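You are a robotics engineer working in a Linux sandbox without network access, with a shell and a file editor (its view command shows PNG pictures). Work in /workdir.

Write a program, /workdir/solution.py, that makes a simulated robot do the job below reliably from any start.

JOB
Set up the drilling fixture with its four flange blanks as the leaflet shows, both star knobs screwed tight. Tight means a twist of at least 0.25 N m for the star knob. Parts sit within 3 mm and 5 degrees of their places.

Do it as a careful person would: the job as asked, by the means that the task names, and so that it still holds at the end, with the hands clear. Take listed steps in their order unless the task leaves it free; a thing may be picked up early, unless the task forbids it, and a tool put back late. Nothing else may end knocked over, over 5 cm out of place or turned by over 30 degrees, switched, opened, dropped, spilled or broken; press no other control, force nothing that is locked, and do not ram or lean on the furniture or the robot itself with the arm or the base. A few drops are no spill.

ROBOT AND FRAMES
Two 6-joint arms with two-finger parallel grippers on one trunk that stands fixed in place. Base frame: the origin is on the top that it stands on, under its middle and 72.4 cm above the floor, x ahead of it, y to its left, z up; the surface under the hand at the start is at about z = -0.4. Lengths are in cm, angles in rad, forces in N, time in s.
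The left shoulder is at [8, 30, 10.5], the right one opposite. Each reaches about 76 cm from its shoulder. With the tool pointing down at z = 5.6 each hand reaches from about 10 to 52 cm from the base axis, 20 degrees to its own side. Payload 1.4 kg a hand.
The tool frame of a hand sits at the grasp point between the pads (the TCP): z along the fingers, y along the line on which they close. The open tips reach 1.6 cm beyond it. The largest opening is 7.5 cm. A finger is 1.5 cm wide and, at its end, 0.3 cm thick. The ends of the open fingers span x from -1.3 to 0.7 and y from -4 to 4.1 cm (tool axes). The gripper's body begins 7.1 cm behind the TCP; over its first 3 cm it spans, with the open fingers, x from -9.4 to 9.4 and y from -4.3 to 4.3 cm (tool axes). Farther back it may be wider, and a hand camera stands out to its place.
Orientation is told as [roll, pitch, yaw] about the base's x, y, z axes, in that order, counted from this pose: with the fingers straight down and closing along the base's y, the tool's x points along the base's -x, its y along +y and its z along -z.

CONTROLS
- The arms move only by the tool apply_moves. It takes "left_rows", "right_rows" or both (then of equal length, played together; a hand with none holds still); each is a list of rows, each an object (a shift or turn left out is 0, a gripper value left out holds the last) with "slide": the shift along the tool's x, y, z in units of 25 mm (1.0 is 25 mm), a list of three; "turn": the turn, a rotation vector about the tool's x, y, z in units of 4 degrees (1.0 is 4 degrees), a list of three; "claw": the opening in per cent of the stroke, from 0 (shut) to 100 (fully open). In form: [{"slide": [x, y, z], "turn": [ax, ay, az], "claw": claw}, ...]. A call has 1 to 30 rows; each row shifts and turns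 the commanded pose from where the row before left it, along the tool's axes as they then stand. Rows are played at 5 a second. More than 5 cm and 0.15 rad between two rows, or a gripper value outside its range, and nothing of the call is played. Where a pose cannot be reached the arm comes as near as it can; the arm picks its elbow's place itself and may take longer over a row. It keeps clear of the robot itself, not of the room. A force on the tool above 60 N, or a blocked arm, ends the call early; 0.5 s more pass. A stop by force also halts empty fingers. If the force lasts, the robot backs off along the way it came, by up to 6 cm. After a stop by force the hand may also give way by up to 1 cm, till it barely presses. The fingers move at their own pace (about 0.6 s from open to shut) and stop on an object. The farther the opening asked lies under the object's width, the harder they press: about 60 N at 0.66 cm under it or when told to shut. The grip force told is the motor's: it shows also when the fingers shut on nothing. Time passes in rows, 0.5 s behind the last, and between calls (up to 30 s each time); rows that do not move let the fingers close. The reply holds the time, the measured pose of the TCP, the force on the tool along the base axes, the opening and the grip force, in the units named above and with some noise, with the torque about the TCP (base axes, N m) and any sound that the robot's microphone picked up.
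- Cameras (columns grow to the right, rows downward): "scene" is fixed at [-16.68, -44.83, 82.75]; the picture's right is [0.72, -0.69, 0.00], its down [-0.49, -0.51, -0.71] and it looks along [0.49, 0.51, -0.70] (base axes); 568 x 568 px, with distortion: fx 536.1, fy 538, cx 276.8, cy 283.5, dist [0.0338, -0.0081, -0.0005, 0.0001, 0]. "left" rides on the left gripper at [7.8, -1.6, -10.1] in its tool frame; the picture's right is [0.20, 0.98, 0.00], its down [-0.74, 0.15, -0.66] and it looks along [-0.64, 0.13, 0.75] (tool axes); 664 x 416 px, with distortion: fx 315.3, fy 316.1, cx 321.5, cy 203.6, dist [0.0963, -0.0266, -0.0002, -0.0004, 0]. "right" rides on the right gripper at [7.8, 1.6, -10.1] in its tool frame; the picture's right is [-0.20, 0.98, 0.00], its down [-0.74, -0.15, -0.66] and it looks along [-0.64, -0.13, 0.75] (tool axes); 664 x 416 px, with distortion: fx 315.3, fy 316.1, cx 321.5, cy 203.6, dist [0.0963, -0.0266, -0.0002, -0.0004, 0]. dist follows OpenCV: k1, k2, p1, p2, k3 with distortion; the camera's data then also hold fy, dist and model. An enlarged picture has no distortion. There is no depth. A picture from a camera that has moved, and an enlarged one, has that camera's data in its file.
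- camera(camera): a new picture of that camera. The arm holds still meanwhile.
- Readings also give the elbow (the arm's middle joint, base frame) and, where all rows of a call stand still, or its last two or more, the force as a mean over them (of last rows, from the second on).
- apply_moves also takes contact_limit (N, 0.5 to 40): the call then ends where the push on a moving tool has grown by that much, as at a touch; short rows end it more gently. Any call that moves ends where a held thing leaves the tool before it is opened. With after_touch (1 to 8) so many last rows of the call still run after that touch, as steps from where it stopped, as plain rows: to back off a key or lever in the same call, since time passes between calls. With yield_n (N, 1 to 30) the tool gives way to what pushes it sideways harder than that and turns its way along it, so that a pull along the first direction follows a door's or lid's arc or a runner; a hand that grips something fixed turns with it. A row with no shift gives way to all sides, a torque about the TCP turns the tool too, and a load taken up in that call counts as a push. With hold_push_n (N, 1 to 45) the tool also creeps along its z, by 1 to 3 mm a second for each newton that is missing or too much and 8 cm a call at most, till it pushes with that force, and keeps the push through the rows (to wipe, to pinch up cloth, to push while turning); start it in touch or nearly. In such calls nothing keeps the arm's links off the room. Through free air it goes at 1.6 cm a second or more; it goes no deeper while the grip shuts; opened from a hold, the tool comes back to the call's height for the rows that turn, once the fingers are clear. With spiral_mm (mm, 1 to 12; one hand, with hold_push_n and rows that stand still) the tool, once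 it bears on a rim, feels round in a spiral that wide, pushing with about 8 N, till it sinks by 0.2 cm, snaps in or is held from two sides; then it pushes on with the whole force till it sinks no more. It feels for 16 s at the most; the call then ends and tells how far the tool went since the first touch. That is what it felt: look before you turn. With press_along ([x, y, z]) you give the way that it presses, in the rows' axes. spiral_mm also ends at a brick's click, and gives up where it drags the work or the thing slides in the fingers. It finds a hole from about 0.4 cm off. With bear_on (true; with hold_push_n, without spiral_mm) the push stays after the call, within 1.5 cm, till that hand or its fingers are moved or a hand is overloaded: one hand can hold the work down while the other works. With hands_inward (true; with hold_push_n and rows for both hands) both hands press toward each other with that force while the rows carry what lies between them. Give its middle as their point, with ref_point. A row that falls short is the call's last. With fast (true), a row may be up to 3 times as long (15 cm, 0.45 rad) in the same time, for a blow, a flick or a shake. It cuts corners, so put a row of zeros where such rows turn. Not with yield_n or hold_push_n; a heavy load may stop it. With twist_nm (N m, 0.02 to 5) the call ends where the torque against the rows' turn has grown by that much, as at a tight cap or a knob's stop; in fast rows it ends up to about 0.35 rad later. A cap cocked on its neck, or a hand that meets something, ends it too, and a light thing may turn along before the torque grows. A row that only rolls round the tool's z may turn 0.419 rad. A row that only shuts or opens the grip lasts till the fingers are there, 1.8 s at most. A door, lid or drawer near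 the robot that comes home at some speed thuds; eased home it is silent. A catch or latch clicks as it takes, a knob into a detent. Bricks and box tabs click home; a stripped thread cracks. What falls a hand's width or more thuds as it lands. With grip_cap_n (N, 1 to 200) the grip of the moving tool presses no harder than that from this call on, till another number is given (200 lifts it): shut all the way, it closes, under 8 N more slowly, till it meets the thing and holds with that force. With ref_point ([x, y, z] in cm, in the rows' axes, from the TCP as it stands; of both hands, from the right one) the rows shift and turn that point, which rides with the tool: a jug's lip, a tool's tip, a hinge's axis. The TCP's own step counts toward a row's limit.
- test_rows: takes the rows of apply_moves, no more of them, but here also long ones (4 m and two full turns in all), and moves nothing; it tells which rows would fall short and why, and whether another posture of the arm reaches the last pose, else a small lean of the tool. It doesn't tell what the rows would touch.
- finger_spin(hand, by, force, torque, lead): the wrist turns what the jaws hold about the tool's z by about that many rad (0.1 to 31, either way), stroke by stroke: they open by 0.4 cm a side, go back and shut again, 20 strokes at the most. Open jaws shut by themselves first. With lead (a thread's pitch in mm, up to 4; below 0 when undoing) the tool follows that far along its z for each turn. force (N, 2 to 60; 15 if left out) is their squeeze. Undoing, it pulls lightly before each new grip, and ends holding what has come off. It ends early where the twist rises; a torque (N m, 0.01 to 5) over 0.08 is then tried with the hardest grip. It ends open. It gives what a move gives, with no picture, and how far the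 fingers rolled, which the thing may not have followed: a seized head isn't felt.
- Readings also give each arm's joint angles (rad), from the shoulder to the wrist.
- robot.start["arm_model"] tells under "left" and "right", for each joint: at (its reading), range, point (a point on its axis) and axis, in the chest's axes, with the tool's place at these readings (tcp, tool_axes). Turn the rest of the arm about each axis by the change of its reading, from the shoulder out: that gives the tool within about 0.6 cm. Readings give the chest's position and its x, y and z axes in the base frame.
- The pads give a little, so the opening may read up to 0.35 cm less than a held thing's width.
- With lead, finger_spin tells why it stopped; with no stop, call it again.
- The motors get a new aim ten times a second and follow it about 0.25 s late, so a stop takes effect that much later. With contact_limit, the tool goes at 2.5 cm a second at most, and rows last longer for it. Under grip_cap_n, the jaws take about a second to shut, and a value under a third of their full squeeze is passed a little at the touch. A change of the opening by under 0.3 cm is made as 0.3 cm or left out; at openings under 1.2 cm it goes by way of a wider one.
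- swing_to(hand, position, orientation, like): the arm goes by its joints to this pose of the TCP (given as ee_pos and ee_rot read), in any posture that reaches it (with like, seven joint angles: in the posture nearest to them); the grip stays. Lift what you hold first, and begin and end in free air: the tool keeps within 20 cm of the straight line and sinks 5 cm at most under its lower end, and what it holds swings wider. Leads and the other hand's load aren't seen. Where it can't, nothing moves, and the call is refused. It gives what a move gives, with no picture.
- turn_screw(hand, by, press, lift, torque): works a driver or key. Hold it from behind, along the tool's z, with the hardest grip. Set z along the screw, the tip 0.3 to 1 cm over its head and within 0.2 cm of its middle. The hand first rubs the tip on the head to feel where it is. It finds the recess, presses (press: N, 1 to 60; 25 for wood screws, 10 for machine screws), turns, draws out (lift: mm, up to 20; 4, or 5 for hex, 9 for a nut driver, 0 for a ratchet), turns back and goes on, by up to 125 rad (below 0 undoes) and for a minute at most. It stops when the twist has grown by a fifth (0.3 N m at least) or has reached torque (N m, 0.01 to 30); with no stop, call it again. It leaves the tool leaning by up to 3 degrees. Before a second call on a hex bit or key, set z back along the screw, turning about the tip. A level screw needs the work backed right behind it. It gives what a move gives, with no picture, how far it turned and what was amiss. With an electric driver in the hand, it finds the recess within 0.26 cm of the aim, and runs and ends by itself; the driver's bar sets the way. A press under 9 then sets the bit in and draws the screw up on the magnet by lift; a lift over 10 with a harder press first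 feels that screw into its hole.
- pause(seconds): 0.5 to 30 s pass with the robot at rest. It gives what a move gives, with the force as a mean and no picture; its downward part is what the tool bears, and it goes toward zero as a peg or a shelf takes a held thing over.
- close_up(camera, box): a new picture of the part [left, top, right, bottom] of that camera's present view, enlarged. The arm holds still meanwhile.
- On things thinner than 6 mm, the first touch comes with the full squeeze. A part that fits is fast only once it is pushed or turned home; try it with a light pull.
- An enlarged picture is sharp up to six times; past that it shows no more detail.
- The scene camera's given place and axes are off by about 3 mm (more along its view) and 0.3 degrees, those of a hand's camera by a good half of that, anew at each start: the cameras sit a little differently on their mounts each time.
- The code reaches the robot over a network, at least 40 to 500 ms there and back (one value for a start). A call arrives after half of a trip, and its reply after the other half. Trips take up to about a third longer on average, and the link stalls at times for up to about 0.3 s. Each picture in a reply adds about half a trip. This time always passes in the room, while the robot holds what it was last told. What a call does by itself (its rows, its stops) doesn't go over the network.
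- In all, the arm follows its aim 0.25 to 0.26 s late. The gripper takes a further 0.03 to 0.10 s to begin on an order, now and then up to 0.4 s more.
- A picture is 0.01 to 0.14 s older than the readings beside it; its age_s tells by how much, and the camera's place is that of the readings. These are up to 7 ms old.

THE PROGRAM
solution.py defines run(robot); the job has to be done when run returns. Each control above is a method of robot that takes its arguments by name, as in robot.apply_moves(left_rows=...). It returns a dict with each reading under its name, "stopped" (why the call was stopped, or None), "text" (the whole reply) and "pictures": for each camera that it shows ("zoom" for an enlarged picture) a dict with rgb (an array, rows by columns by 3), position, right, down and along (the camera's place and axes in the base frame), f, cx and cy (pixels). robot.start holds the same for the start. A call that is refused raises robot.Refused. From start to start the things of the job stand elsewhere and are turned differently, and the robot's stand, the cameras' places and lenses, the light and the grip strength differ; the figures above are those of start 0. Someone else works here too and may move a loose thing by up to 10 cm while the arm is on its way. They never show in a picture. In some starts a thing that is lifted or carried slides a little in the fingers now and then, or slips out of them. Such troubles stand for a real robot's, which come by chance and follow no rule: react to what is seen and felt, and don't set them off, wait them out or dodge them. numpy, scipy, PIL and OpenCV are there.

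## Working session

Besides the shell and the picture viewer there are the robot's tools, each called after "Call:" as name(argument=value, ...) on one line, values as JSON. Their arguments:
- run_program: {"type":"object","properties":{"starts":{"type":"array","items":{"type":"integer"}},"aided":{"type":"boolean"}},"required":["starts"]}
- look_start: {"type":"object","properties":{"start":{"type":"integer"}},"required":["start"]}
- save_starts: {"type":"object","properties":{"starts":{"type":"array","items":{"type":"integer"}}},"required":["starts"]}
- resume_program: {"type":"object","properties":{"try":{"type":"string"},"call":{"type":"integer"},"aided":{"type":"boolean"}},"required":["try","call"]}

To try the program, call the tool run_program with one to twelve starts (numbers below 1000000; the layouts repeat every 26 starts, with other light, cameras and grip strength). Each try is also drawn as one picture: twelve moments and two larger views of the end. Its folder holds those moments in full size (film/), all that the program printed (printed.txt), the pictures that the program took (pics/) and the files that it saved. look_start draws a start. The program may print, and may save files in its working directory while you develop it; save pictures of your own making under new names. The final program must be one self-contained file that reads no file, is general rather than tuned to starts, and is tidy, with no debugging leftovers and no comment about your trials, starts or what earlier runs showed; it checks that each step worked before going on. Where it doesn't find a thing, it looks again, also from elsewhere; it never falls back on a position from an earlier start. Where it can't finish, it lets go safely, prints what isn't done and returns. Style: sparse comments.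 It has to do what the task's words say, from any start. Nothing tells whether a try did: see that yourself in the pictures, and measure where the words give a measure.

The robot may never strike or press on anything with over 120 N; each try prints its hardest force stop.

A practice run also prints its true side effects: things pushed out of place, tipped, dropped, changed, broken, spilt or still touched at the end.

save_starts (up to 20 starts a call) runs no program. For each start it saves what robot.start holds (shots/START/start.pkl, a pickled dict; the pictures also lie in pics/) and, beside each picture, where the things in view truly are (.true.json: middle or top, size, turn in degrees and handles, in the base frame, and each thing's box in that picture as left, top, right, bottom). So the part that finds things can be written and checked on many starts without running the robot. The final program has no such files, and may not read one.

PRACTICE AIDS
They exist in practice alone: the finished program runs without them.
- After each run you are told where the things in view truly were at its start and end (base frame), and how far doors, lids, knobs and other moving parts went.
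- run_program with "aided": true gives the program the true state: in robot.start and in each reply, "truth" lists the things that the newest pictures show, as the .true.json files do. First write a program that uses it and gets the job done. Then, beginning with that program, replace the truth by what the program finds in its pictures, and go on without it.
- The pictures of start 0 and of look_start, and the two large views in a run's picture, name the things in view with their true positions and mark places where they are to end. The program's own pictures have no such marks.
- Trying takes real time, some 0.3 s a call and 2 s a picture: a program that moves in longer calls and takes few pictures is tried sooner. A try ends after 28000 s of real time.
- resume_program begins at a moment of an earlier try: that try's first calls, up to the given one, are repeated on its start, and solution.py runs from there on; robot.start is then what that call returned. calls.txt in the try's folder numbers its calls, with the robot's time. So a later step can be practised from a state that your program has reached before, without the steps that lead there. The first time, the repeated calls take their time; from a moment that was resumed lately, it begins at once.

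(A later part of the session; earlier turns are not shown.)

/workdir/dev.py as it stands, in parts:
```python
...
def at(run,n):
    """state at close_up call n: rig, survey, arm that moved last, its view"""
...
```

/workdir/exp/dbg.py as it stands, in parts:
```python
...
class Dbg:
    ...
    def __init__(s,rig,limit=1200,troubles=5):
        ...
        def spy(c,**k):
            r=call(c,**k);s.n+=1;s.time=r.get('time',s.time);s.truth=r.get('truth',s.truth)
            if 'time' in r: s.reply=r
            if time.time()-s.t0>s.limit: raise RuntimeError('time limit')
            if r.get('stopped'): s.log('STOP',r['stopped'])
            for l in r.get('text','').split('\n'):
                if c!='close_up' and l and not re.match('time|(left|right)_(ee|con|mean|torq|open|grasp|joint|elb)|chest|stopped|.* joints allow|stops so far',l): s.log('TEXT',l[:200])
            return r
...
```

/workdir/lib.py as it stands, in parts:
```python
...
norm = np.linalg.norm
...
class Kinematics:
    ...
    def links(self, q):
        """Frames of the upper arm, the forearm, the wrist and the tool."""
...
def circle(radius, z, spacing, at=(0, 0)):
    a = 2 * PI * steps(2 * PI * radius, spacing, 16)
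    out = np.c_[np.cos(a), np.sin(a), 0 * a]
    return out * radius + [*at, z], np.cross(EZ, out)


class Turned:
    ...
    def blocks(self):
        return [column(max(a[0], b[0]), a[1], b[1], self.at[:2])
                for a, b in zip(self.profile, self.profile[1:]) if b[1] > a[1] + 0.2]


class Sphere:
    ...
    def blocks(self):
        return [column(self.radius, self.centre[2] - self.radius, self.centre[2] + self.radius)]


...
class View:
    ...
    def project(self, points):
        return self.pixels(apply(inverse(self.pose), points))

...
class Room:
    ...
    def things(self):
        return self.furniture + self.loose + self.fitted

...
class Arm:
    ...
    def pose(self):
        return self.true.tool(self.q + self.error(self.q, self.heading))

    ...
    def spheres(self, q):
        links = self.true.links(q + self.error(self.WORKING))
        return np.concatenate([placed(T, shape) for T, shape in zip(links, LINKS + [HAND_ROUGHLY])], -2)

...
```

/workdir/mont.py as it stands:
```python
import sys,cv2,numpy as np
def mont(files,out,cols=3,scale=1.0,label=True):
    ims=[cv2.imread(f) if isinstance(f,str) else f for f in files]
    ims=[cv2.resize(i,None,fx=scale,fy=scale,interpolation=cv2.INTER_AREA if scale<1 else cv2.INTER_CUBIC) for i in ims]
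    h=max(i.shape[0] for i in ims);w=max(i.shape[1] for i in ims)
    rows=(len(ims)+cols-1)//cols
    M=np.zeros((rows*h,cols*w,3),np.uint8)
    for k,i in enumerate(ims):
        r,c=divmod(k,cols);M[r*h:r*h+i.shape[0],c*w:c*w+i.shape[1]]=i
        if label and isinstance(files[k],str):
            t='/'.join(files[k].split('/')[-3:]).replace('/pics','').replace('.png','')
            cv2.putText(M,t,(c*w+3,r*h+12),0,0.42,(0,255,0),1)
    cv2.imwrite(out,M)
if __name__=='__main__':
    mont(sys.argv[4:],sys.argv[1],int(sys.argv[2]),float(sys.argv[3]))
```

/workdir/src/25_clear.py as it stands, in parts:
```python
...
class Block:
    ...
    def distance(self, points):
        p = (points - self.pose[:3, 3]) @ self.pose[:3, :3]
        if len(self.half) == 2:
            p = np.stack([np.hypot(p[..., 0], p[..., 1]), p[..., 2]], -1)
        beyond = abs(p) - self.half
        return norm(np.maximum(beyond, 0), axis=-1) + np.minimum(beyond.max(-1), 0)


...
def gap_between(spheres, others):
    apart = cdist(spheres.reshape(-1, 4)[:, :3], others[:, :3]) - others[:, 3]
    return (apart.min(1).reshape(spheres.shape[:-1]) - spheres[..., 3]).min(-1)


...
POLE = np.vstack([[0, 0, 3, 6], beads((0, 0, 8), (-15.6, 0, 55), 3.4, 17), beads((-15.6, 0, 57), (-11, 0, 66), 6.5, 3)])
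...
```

```bash
cd /workdir && sed -i "s/|stops so far'/|stops so far|hardest press'/" exp/dbg.py; sed -i '/hardest press/d' runs/029_start*/log.txt; cat > t_hit.py <<'E'
from dev import *
run=sys.argv[1];M=pickle.load(open(f'runs/{run}/moves.pkl','rb'));ims=[]
for n in map(int,sys.argv[2:]):
    rig,s,a,_=at(run,n);m=[m for m in M if m['n']<n][-1];room=rig.room
    S=a.spheres(a.q);print(n,a.name,'from',m['q0'].round(2),'at',a.q.round(2),'to',m['cmd'][-1].round(2))
    for t in room.things():
        g=min((b.distance(S[:,:3])-S[:,3]).min() for b in t.blocks())
        if g<7: print('  ',t.kind,g.round(1))
    print('  pole',gap_between(S[None],POLE+[*room.origin,0]).round(1),'other',gap_between(S[None],a.other.spheres(a.other.q)).round(1),'elbow',a.true.links(a.q)[1][:3,3].round(),'wrist',a.true.links(a.q)[2][:3,3].round())
    im=rig.robot.start['pictures']['scene']['rgb'][...,::-1].copy()
    for c,u in zip(S,rig.scene.project(S[:,:3])): cv2.circle(im,tuple(u.astype(int)),int(c[3]*rig.scene.f/norm(c[:3]-rig.scene.pose[:3,3])),(0,255,0))
    ims.append(im)
print('scene cam',rig.scene.pose[:3,3].round())
cv2.imwrite('/tmp/a.png',np.hstack(ims[:3]))
E
python t_hit.py 029_start39 141 1421 143 1423; sed -n 1,32p src/25_clear.py
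```

```text
# ---------------------------------------------------------------- clearance

def beads(a, b, radius, count):
    return np.c_[np.linspace(a, b, count), np.full(count, radius)]


FINGER_SECTIONS = [(1.6, -0.7, 0.3), (0.8, -1.3, 0.42), (0, -1.9, 0.56), (-1.1, -2.8, 0.75), (-2.6, -4.3, 1.35),
                   (-4.1, -5.9, 2.0), (-5.1, -9.5, 2.4)]
FINGER = np.vstack([beads((0.6, y, z), (rear, y, z), 0, int(2.2 - rear / 1.4))
                    for z, rear, thickness in FINGER_SECTIONS for y in (0, thickness)])
PALM = np.vstack([beads((x, -3.1, -7.4), (x, 3.1, -7.4), 1.45, 4) for x in (-0.7, -4.5, -8.4)] +
                 [beads((-4.41, 0, -11), (-4.41, 0, -17), 3.2, 3), beads((0, 0, -10.5), (5, 0, -10.5), 1.6, 3),
                  beads((7.9, -1.6, -10.6), (7.9, 1.6, -10.6), 1.85, 2)])
LINKS = [np.vstack([beads((0, 0, 0), (0, 0, 22), 4.2, 6), [0, 0, 26.4, 5.2]]),
         np.vstack([[-5, 0, 5, 5], beads((-4.5, 0, 8), (0, 0, 25.2), 3.8, 6)]),
         np.array([[0, 0, -3, 3.6], [4.5, 0, -3, 3.2], [6.5, 0, -7.4, 3.9]])]
HAND_ROUGHLY = np.array([[-4.4, 0, -14, 4], [-4.4, 0, -6.5, 7.8], [0, 0, -1.5, 5.6], [2, 0, -11, 2.5], [7, 0, -10.6, 3.8]])
FINGER_RIDGES = [[(0.57, 0.26, 1.6), (0.59, 0.73, -1.11), (0.62, 1.74, -3.6)],
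                 [(0.57, 0.26, 1.6), (0.57, 0, 1.6), (-0.57, 0, 1.6), (-2.32, 0, -0.6), (-4.64, 0.2, -3)]]


def finger_pieces(opening):
    """Corners of convex pieces that cover the fingers and the gripper's body."""
    sections = [(1.7, -0.62, 0.33), (-1.1, -2.9, 0.84), (-4.6, -6.5, 2.45), (-7, -9.5, 2.6)]
    corners = np.array([[(x, y + opening / 2, z) for x in (0.68, rear) for y in (-0.07, thickness)]
                        for z, rear, thickness in sections])
    pieces = [np.vstack(pair) * [1, side, 1] for pair in zip(corners, corners[1:]) for side in (1, -1)]
    return pieces + [np.array(list(itertools.product((1, -9), (-6, 6), (-5.5, -8))))]

Traceback (most recent call last):
  File "/workdir/t_hit.py", line 4, in <module>
    rig,s,a,_=at(run,n);m=[m for m in M if m['n']<n][-1];room=rig.room
              ~~^^^^^^^
  File "/workdir/dev.py", line 50, in at
    f=pic(run,n)
  File "/workdir/dev.py", line 43, in pic
    return fs[calls.index(n)] if calls.index(n)<len(fs) else None
                                 ~~~~~~~~~~~^^^
ValueError: 141 is not in list
```

View /tmp/a.png

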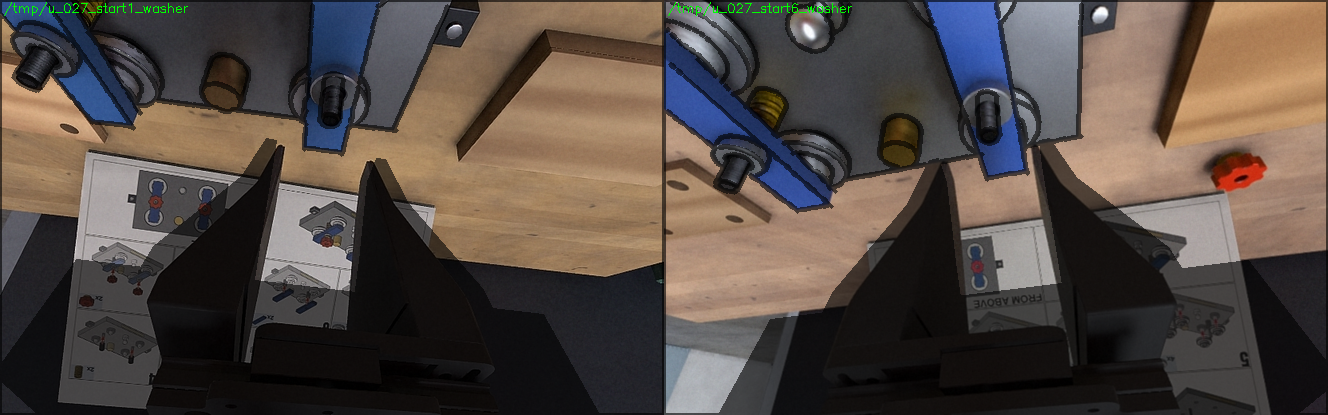

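```bash
cd /workdir && ls && wc -l src/*.py && cat dev.py && cat t_hit.py
```

```text
build.py
cal.pkl
dev.py
ed.py
exp
lg.sh
lib.py
mk.sh
mont.py
ov.py
pics
runs
shots
sm.sh
solution.py
src
start0
t_a.py
t_b.py
t_c.py
t_cal.py
t_cal2.py
t_cal3.py
t_cal4.py
t_col.py
t_dep.py
t_dep2.py
t_det.py
t_dim.py
t_dim2.py
t_dim3.py
t_f.py
t_fing.py
t_fx.py
t_h.py
t_hit.py
t_k.py
t_l.py
t_low.py
t_m.py
t_mv.py
t_p.py
t_plan.py
t_r.py
t_self.py
t_self2.py
t_show.py
t_v.py
t_why.py
tab.py
tr.sh
    94 src/10_base.py
    81 src/20_kin.py
    94 src/25_clear.py
   164 src/30_shapes.py
    44 src/35_parts.py
   174 src/40_view.py
    82 src/50_room.py
    64 src/55_calib.py
    61 src/58_route.py
   336 src/60_arm.py
    95 src/65_find.py
   222 src/70_spot.py
   181 src/75_survey.py
   183 src/80_plan.py
   285 src/85_handle.py
   122 src/87_knob.py
    88 src/90_job.py
    28 src/95_run.py
  2398 total
import sys;sys.path.insert(0,'/workdir')
from lib import *
from mont import mont
import pickle,time,json,glob,os
np.set_printoptions(precision=3,suppress=True,linewidth=170)
def mkview(p): return View(p['rgb'],p['f'],(p['cx'],p['cy']),camera_pose(p))
def draw(view,items,scale=1,gamma=0.8,col=(0,255,0),text=None):
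    im=cv2.resize((255*(view.rgb[...,::-1]/255.)**gamma).astype(np.uint8),None,fx=scale,fy=scale,interpolation=cv2.INTER_CUBIC)
    for it in items:
        _,uv,n=outline(view,it[0],it[1],it[2] if len(it)>2 else ())
        for u in (uv+.5)*scale-.5: cv2.circle(im,tuple(np.round(u*16).astype(int)),12,col,-1,cv2.LINE_AA,4)
    if text: 
        for i,t in enumerate(text.split('\n')): cv2.putText(im,t,(2,11+12*i),0,.4,(0,0,0),3);cv2.putText(im,t,(2,11+12*i),0,.4,(255,255,255),1)
    return im
def rawview(S):
    K=np.array([[S['f'],0,S['cx']],[0,S['fy'],S['cy']],[0,0,1]]);K2=K.copy();K2[1,1]=K[0,0]
    return View(cv2.undistort(S['rgb'],K,np.array(S['dist']),None,K2),S['f'],(S['cx'],S['cy']),camera_pose(S))
def eepose(r,h): return frame(r[h+'_ee_pos'],Rotation.from_euler('xyz',r[h+'_ee_rot']).as_matrix()@TOOL_DOWN)
class Still:
    """Offline stand-in that crops the start pictures."""
    class Refused(Exception): pass
    def __init__(s,n): s.start=pickle.load(open(f'/workdir/shots/{n}/start.pkl','rb'))
    def close_up(s,camera,box):
        v=rawview(s.start['pictures'][camera]);l,t,r,b=map(int,box)
        return {'pictures':{'zoom':dict(rgb=v.rgb[t:b,l:r],f=v.f,cx=v.centre[0]-l,cy=v.centre[1]-t)}}
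def loadview(f):
    p=json.load(open(f[:-3]+'json'));p['rgb']=cv2.imread(f)[...,::-1].copy();return mkview(p)
KIND={'locating pin':'pin','flange blank':'flange','tooling ball':'ball','brass setting puck':'puck','lift spring':'spring','bridge clamp':'clamp','thick washer':'washer','star knob':'knob'}
def logview(e): return View(cv2.imdecode(e['png'],1),e['f'],e['c'],e['pose'],cv2.imdecode(e['free'],0))
def loadrun(d):
    log=pickle.load(open(d+'/log.pkl','rb'));I=log[0];room=Room();room.plate=I['plate'];room.level=room.plate[2,3]-PLATE_HEIGHT
    room.furniture=fixture(room.plate)+[Thing('leaflet',I['furn'][3],LEAFLET)]+[Thing('board',p,b[0]) for p,b in zip(I['furn'][4:],BOARDS)]
    return room,I,log[1:]
RUNS=[0,1,3,8,13,14,15,17,19,24]
exec(open('/workdir/exp/state.py').read())
def offline(f):
    S=pickle.load(open(f,'rb'))
    if S.get('start') is None: S['start']=pickle.load(open(os.path.dirname(f)+'/survey.pkl','rb'))['start']
    return load_state(SimpleNamespace(),S)
def pic(run,n):
    calls=[int(l.split()[0]) for l in open(f'/workdir/runs/{run}/calls.txt') if 'close_up' in l]
    fs=sorted(glob.glob(f'/workdir/runs/{run}/pics/*_zoom.png'),key=lambda f:int(os.path.basename(f).split('_')[0]))
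    return fs[calls.index(n)] if calls.index(n)<len(fs) else None
def at(run,n):
    """state at close_up call n: rig, survey, arm that moved last, its view"""
    ks=sorted(int(os.path.basename(f)[1:-4]) for f in glob.glob(f'/workdir/runs/{run}/s[0-9]*.pkl'));k=max([x for x in ks if x<n] or ks[:1])
    S=pickle.load(open(f'/workdir/runs/{run}/s{k}.pkl','rb'));S['start']=pickle.load(open(f'/workdir/runs/{run}/survey.pkl','rb'))['start'];rig,s=load_state(SimpleNamespace(),S)
    for m in pickle.load(open(f'/workdir/runs/{run}/moves.pkl','rb')):
        if m['n']<n: a=rig.arms[m['arm']=='right'];a.heading=np.clip(a.heading+(m['q1']-m['q0'])/.006,-1,1);a.q=m['q1'];a.opening=m.get('open',4.5);a.bias=0*a.bias
    f=pic(run,n)
    if not f: return rig,s,a,None
    v=loadview(f);v.pose=a.pose()@a.calibration.mount
    return rig,s,a,a.masked(v)
from dev import *
run=sys.argv[1];M=pickle.load(open(f'runs/{run}/moves.pkl','rb'));ims=[]
for n in map(int,sys.argv[2:]):
    rig,s,a,_=at(run,n);m=[m for m in M if m['n']<n][-1];room=rig.room
    S=a.spheres(a.q);print(n,a.name,'from',m['q0'].round(2),'at',a.q.round(2),'to',m['cmd'][-1].round(2))
    for t in room.things():
        g=min((b.distance(S[:,:3])-S[:,3]).min() for b in t.blocks())
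        if g<7: print('  ',t.kind,g.round(1))
    print('  pole',gap_between(S[None],POLE+[*room.origin,0]).round(1),'other',gap_between(S[None],a.other.spheres(a.other.q)).round(1),'elbow',a.true.links(a.q)[1][:3,3].round(),'wrist',a.true.links(a.q)[2][:3,3].round())
    im=rig.robot.start['pictures']['scene']['rgb'][...,::-1].copy()
    for c,u in zip(S,rig.scene.project(S[:,:3])): cv2.circle(im,tuple(u.astype(int)),int(c[3]*rig.scene.f/norm(c[:3]-rig.scene.pose[:3,3])),(0,255,0))
    ims.append(im)
print('scene cam',rig.scene.pose[:3,3].round())
cv2.imwrite('/tmp/a.png',np.hstack(ims[:3]))
```

```bash
cd /workdir && cat src/10_base.py src/20_kin.py src/25_clear.py src/58_route.py
```

```text
"""Sets up the drilling fixture as its leaflet shows. Lengths are in cm, angles in rad."""
import contextlib
import copy
import functools
import itertools
from types import SimpleNamespace

import cv2
import numpy as np
from scipy import ndimage
from scipy.optimize import linear_sum_assignment
from scipy.spatial import ConvexHull
from scipy.spatial.distance import cdist
from scipy.spatial.transform import Rotation

PI = np.pi
DEG = PI / 180
EX, EY, EZ = np.eye(3)
norm = np.linalg.norm


# ---------------------------------------------------------------- geometry

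def unit(v):
    v = np.asarray(v, float)
    return v / np.maximum(norm(v, axis=-1, keepdims=True), 1e-12)


def wrap(angle, period=2 * PI):
    return (angle + period / 2) % period - period / 2


def rot(vector):
    return cv2.Rodrigues(np.asarray(vector, float))[0]


def rotvec(R):
    return Rotation.from_matrix(R).as_rotvec()


def about(axis, angle):
    """Rotation matrices about the coordinate axis 0, 1 or 2 for any array of angles."""
    c, s = np.cos(angle), np.sin(angle)
    i, j = (axis + 1) % 3, (axis + 2) % 3
    R = np.zeros(np.shape(angle) + (3, 3))
    R[..., axis, axis] = 1
    R[..., i, i] = R[..., j, j] = c
    R[..., j, i], R[..., i, j] = s, -s
    return R


def turn_onto(a, b):
    """The smallest rotation that takes direction a to direction b."""
    axis = np.cross(a, b)
    return rot(unit(axis) * np.arctan2(norm(axis), np.dot(a, b)))


def angle_between(a, b):
    return np.arctan2(norm(np.cross(a, b)), np.dot(a, b))


def frame(p=(0, 0, 0), R=np.eye(3)):
    p = np.asarray(p, float)
    T = np.zeros(np.broadcast_shapes(p.shape[:-1], R.shape[:-2]) + (4, 4))
    T[..., :3, :3], T[..., :3, 3], T[..., 3, 3] = R, p, 1
    return T


def inverse(T):
    R = np.swapaxes(T[..., :3, :3], -1, -2)
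    return frame(-(R @ T[..., :3, 3:])[..., 0], R)


def apply(T, points):
    return np.asarray(points, float) @ T[:3, :3].T + T[:3, 3]


def shifted(T, by):
    return frame(T[..., :3, 3] + by, T[..., :3, :3])


def blend(A, B, s):
    R = A[:3, :3] @ rot(s * rotvec(A[:3, :3].T @ B[:3, :3]))
    return frame(A[:3, 3] + s * (B[:3, 3] - A[:3, 3]), R)


def difference(A, B):
    """Shift and turn that lead from pose A to pose B, in A's axes."""
    D = inverse(A) @ B
    return np.r_[D[:3, 3], rotvec(D[:3, :3])]


def nudged(T, step):
    return T @ frame(step[:3], rot(step[3:6]))


# ---------------------------------------------------------------- kinematics

TOOL_DOWN = np.diag([-1.0, 1.0, -1.0])
MOVING_JOINTS = [0, 1, 3, 4, 5, 6]


class Kinematics:
    """One arm, with joints counted as base yaw, three pitches, wrist swing and wrist roll."""
    SHOULDER, UPPER, FORE, FORE_BEND, WRIST = 2.0, 26.402, 25.223, 0.2402, 7.40
    TCP = np.array([4.41, 0.0, 16.63])

    def __init__(self, model, chest):
        axes = np.array(model['axis'])
        self.base = np.array([*model['point'][0][:2], model['point'][1][2]]) + np.round(chest, 1)
        self.sign = np.array([np.sign(axes[0, 2]), 1, 1, 1, -np.sign(axes[0, 2]), -np.sign(axes[0, 2])])
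        self.zero = np.array([0, 0, 0, 0, PI / 2, 0])
        ends = np.array([self.from_reading(end) for end in np.array(model['range']).T])
        self.low, self.high = ends.min(0), ends.max(0)

    def from_reading(self, angles):
        return (np.asarray(angles)[MOVING_JOINTS] - self.zero) * self.sign

    def to_reading(self, q):
        return np.insert(q * self.sign + self.zero, 2, 0.0).tolist()

    def links(self, q):
        """Frames of the upper arm, the forearm, the wrist and the tool."""
        q = np.asarray(q, float)
        yaw = about(2, q[..., 0])
        upper = frame(self.base + self.SHOULDER * yaw[..., 0], yaw @ about(1, q[..., 1]))
        fore = frame(upper[..., :3, 3] + self.UPPER * upper[..., :3, 2],
                     yaw @ about(1, q[..., 1] + q[..., 2] - self.FORE_BEND))
        wrist = frame(fore[..., :3, 3] + self.FORE * fore[..., :3, 2],
                      yaw @ about(1, q[..., 1:4].sum(-1) - PI))
        R = wrist[..., :3, :3] @ about(0, q[..., 4]) @ about(2, q[..., 5]) @ TOOL_DOWN
        tool = frame(wrist[..., :3, 3] - self.WRIST * wrist[..., :3, 2] + R @ self.TCP, R)
        return upper, fore, wrist, tool

    def tool(self, q):
        return self.links(q)[3]

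    def axes(self, q):
        """A point on each joint's axis, and the axis."""
        upper, fore, wrist, tool = self.links(q)
        centre = wrist[:3, 3] - self.WRIST * wrist[:3, 2]
        points = np.array([self.base, upper[:3, 3], fore[:3, 3], wrist[:3, 3], centre, centre])
        return points, np.array([EZ, upper[:3, 1], upper[:3, 1], upper[:3, 1], wrist[:3, 0], -tool[:3, 2]])

    def jacobian(self, q, point):
        points, axes = self.axes(q)
        return np.hstack([np.cross(axes, point - points), axes]).T

    def weight_torques(self, q):
        upper, fore, wrist, tool = self.links(q)
        points, axes = self.axes(q)
        centres = [apply(upper, (0, 0, 13)), apply(fore, (0, 0, 13)), apply(wrist, (2, 0, -5)),
                   apply(tool, (-4.41, 0, -13)), apply(tool, (-3.9, 0, -7))]
        arms = np.array(centres)[:, None] - points
        moments = np.tril(arms[..., 0] * axes[:, 1] - arms[..., 1] * axes[:, 0], 1)
        return 0.0981 * np.array([1.3, 1.0, 0.45, 0.35, 0.7]) @ moments

    def solve(self, T):
        """Joint angles for tool poses, and how far they stay from their limits (below 0: out of reach)."""
        R = T[..., :3, :3]
        w = T[..., :3, 3] - R @ self.TCP - self.base
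        yaw = np.arctan2(w[..., 1], w[..., 0])
        M = about(2, -yaw) @ R @ TOOL_DOWN
        pitch = np.arctan2(M[..., 0, 2], M[..., 2, 2])
        swing = -np.arcsin(np.clip(M[..., 1, 2], -1, 1))
        roll = np.arctan2(M[..., 1, 0], M[..., 1, 1])
        r = np.hypot(w[..., 0], w[..., 1]) - self.SHOULDER + self.WRIST * np.sin(pitch)
        z = w[..., 2] + self.WRIST * np.cos(pitch)
        cosine = (r * r + z * z - self.UPPER ** 2 - self.FORE ** 2) / (2 * self.UPPER * self.FORE)
        bend = np.arccos(np.clip(cosine, -1, 1))
        upper = np.arctan2(r, z) - np.arctan2(self.FORE * np.sin(bend), self.UPPER + self.FORE * np.cos(bend))
        fore = bend + self.FORE_BEND
        q = np.stack([yaw, upper, fore, pitch + PI - upper - fore, swing, roll], -1)
        room = np.minimum(q - self.low, self.high - q).min(-1)
        return q, np.minimum(room, bend - 0.2 - np.maximum(cosine - 1, 0))


# ---------------------------------------------------------------- clearance

def beads(a, b, radius, count):
    return np.c_[np.linspace(a, b, count), np.full(count, radius)]


FINGER_SECTIONS = [(1.6, -0.7, 0.3), (0.8, -1.3, 0.42), (0, -1.9, 0.56), (-1.1, -2.8, 0.75), (-2.6, -4.3, 1.35),
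                   (-4.1, -5.9, 2.0), (-5.1, -9.5, 2.4)]
FINGER = np.vstack([beads((0.6, y, z), (rear, y, z), 0, int(2.2 - rear / 1.4))
                    for z, rear, thickness in FINGER_SECTIONS for y in (0, thickness)])
PALM = np.vstack([beads((x, -3.1, -7.4), (x, 3.1, -7.4), 1.45, 4) for x in (-0.7, -4.5, -8.4)] +
                 [beads((-4.41, 0, -11), (-4.41, 0, -17), 3.2, 3), beads((0, 0, -10.5), (5, 0, -10.5), 1.6, 3),
                  beads((7.9, -1.6, -10.6), (7.9, 1.6, -10.6), 1.85, 2)])
LINKS = [np.vstack([beads((0, 0, 0), (0, 0, 22), 4.2, 6), [0, 0, 26.4, 5.2]]),
         np.vstack([[-5, 0, 5, 5], beads((-4.5, 0, 8), (0, 0, 25.2), 3.8, 6)]),
         np.array([[0, 0, -3, 3.6], [4.5, 0, -3, 3.2], [6.5, 0, -7.4, 3.9]])]
HAND_ROUGHLY = np.array([[-4.4, 0, -14, 4], [-4.4, 0, -6.5, 7.8], [0, 0, -1.5, 5.6], [2, 0, -11, 2.5], [7, 0, -10.6, 3.8]])
FINGER_RIDGES = [[(0.57, 0.26, 1.6), (0.59, 0.73, -1.11), (0.62, 1.74, -3.6)],
                 [(0.57, 0.26, 1.6), (0.57, 0, 1.6), (-0.57, 0, 1.6), (-2.32, 0, -0.6), (-4.64, 0.2, -3)]]


def finger_pieces(opening):
    """Corners of convex pieces that cover the fingers and the gripper's body."""
    sections = [(1.7, -0.62, 0.33), (-1.1, -2.9, 0.84), (-4.6, -6.5, 2.45), (-7, -9.5, 2.6)]
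    corners = np.array([[(x, y + opening / 2, z) for x in (0.68, rear) for y in (-0.07, thickness)]
                        for z, rear, thickness in sections])
    pieces = [np.vstack(pair) * [1, side, 1] for pair in zip(corners, corners[1:]) for side in (1, -1)]
    return pieces + [np.array(list(itertools.product((1, -9), (-6, 6), (-5.5, -8))))]


def carried(solid, pose):
    hull = solid.hull[::len(solid.hull) // 24 + 1]
    return placed(pose, np.c_[hull, np.zeros(len(hull))])


def hand_beads(opening):
    finger = FINGER + [0, opening / 2, 0, 0]
    return np.vstack([finger, finger * [1, -1, 1, 1], PALM])


def placed(T, spheres):
    """Spheres (x, y, z, radius) carried along by any array of poses."""
    centres = spheres[:, :3] @ np.swapaxes(T[..., :3, :3], -1, -2) + T[..., None, :3, 3]
    return np.concatenate([centres, np.broadcast_to(spheres[:, 3:], centres.shape[:-1] + (1,))], -1)


class Block:
    """A box with three half sides, or a cylinder with a radius and a half height."""

    def __init__(self, pose, half):
        self.pose, self.half, self.reach = pose, np.array(half, float), norm(half)

    def moved(self, T):
        return Block(T @ self.pose, self.half)

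    def distance(self, points):
        p = (points - self.pose[:3, 3]) @ self.pose[:3, :3]
        if len(self.half) == 2:
            p = np.stack([np.hypot(p[..., 0], p[..., 1]), p[..., 2]], -1)
        beyond = abs(p) - self.half
        return norm(np.maximum(beyond, 0), axis=-1) + np.minimum(beyond.max(-1), 0)


def column(radius, low, high, at=(0, 0)):
    return Block(frame([*at, (low + high) / 2]), (radius, (high - low) / 2))


def slab(length, width, low, high, at=(0, 0)):
    return Block(frame([*at, (low + high) / 2]), (length / 2, width / 2, (high - low) / 2))


def clearance(spheres, blocks, enough=4.0):
    """For each set of spheres, its least distance from the blocks."""
    flat = spheres.reshape(-1, 4)
    gaps = np.full(len(flat), enough)
    for block in blocks:
        offset = flat[:, :3] - block.pose[:3, 3]
        near = np.einsum('ij,ij->i', offset, offset) < (block.reach + enough + flat[:, 3]) ** 2
        gaps[near] = np.minimum(gaps[near], block.distance(flat[near, :3]) - flat[near, 3])
    return gaps.reshape(spheres.shape[:-1]).min(-1)


def gap_between(spheres, others):
    apart = cdist(spheres.reshape(-1, 4)[:, :3], others[:, :3]) - others[:, 3]
    return (apart.min(1).reshape(spheres.shape[:-1]) - spheres[..., 3]).min(-1)


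UPPER_ARM = [slab(8.2, 5.4, 0, 30), Block(frame(R=about(0, PI / 2)), (4.4, 3.3))]
ARM_BASES = [slab(9.2, width, -1, top, (6, y)) for width, top in ((22, 2), (18.8, 6.3)) for y in (30, -30)]
POLE = np.vstack([[0, 0, 3, 6], beads((0, 0, 8), (-15.6, 0, 55), 3.4, 17), beads((-15.6, 0, 57), (-11, 0, 66), 6.5, 3)])
STAND = [column(5.6, -1, 9), slab(9, 22, -1, 1, (5.2, 30)), slab(9, 22, -1, 1, (5.2, -30)),
         slab(7.6, 9, 0, 9, (6, 30)), slab(7.6, 9, 0, 9, (6, -30))]


class Router:
    """Finds a way by the joints that keeps clear of everything, by more the farther it is from its ends."""
    LEVERS = np.array([22, 22, 16, 10, 8, 6])

    def __init__(self, arm, goal, shape):
        self.arm, self.shape, self.blocks = arm, shape, arm.room.blocks()
        self.ends = np.array([arm.q, goal])
        self.tips = arm.true.tool(self.ends)[:, :3, 3]
        self.allowed = arm.clearance(self.ends, shape, self.blocks, arm.other.q) - 0.1
        self.is_free = functools.lru_cache(None)(self.check)

    def check(self, a, b, margin):
        joints = np.linspace(a, b, int(abs(np.subtract(a, b)) @ self.LEVERS) + 3)[1:]
        away = np.maximum(cdist(self.arm.true.tool(joints)[:, :3, 3], self.tips) - 2, 0)
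        needed = np.minimum((self.allowed + 0.09 * margin * away).min(1), margin)
        return (self.arm.clearance(joints, self.shape, self.blocks, self.arm.other.q) >= needed).all()

    def passable(self, way, margin):
        return all(self.is_free(a, b, margin) for a, b in zip(way, way[1:]))

    def posture(self, q):
        return tuple(np.clip(q, np.maximum(self.arm.true.low + 0.03, [-9, -9, 0.55, -9, -9, -9]), self.arm.true.high - 0.03))

    def retreats(self, q):
        true = self.arm.true
        lifted, room = true.solve(shifted(true.tool(q), np.outer([2, 5], EZ)))
        raised = [q + [0, -up, fold, 0, 0, 0] for up, fold in
                  ((0.06, 0), (0.12, 0), (0.25, 0), (0.4, 0), (0.1, -0.3), (0.45, 0.3), (0.8, 0.6))]
        tucked = [[q[0], -0.1, 1.4, 1.3, 0, q[5]], [q[0], -0.5, 2.0, 1.45, 0, 0]]
        return [[tuple(q)]] + [[tuple(q), self.posture(r)] for r in [*lifted[room > 0.03], *raised, *tucked]]

    def ways(self):
        """Ways to try and their margins: plain ones first, then those that two growing trees offer."""
        trees, rng = [self.retreats(q) for q in self.ends], self.arm.rig.random
        plain = sorted((a + b[::-1] for a, b in itertools.product(*trees)), key=lambda way: abs(np.diff(way, axis=0)).max(1).sum())
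        yield from ((way, margin) for margin in (2.0, 1.2) for way in plain)
        trees = [[way for way in tree if self.passable(way, 1.0)] for tree in trees]

        def closest(tree, q):
            return min(tree, key=lambda way: abs(np.subtract(way[-1], q)) @ self.LEVERS)

        for tree in trees * 300:
            aim = rng.uniform([min(self.ends[:, 0]) - 0.4, -0.6, 0.9, 0.2, -0.8, -1.9], [max(self.ends[:, 0]) + 0.4, 0.9, 2.4, 1.5, 0.8, 1.9])
            aim[2] -= aim[1]
            way = closest(tree, aim)
            node = self.posture(way[-1] + (aim - way[-1]) * rng.uniform(0.2, 0.9) ** 2)
            if self.is_free(way[-1], node, 1.0):
                tree.append(way + [node])
                yield closest(trees[0], node) + closest(trees[1], node)[::-1], 1.0

    def waypoints(self):
        for way, margin in self.ways():
            if self.passable(way, margin):
                path = [way[0]]
                for node, after in zip(way[1:], way[2:]):
                    if not self.is_free(path[-1], after, margin):
                        path.append(node)
                return np.array(path[1:] + [way[-1]])
        raise Trouble('no free way for the %s arm' % self.arm.name)
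```

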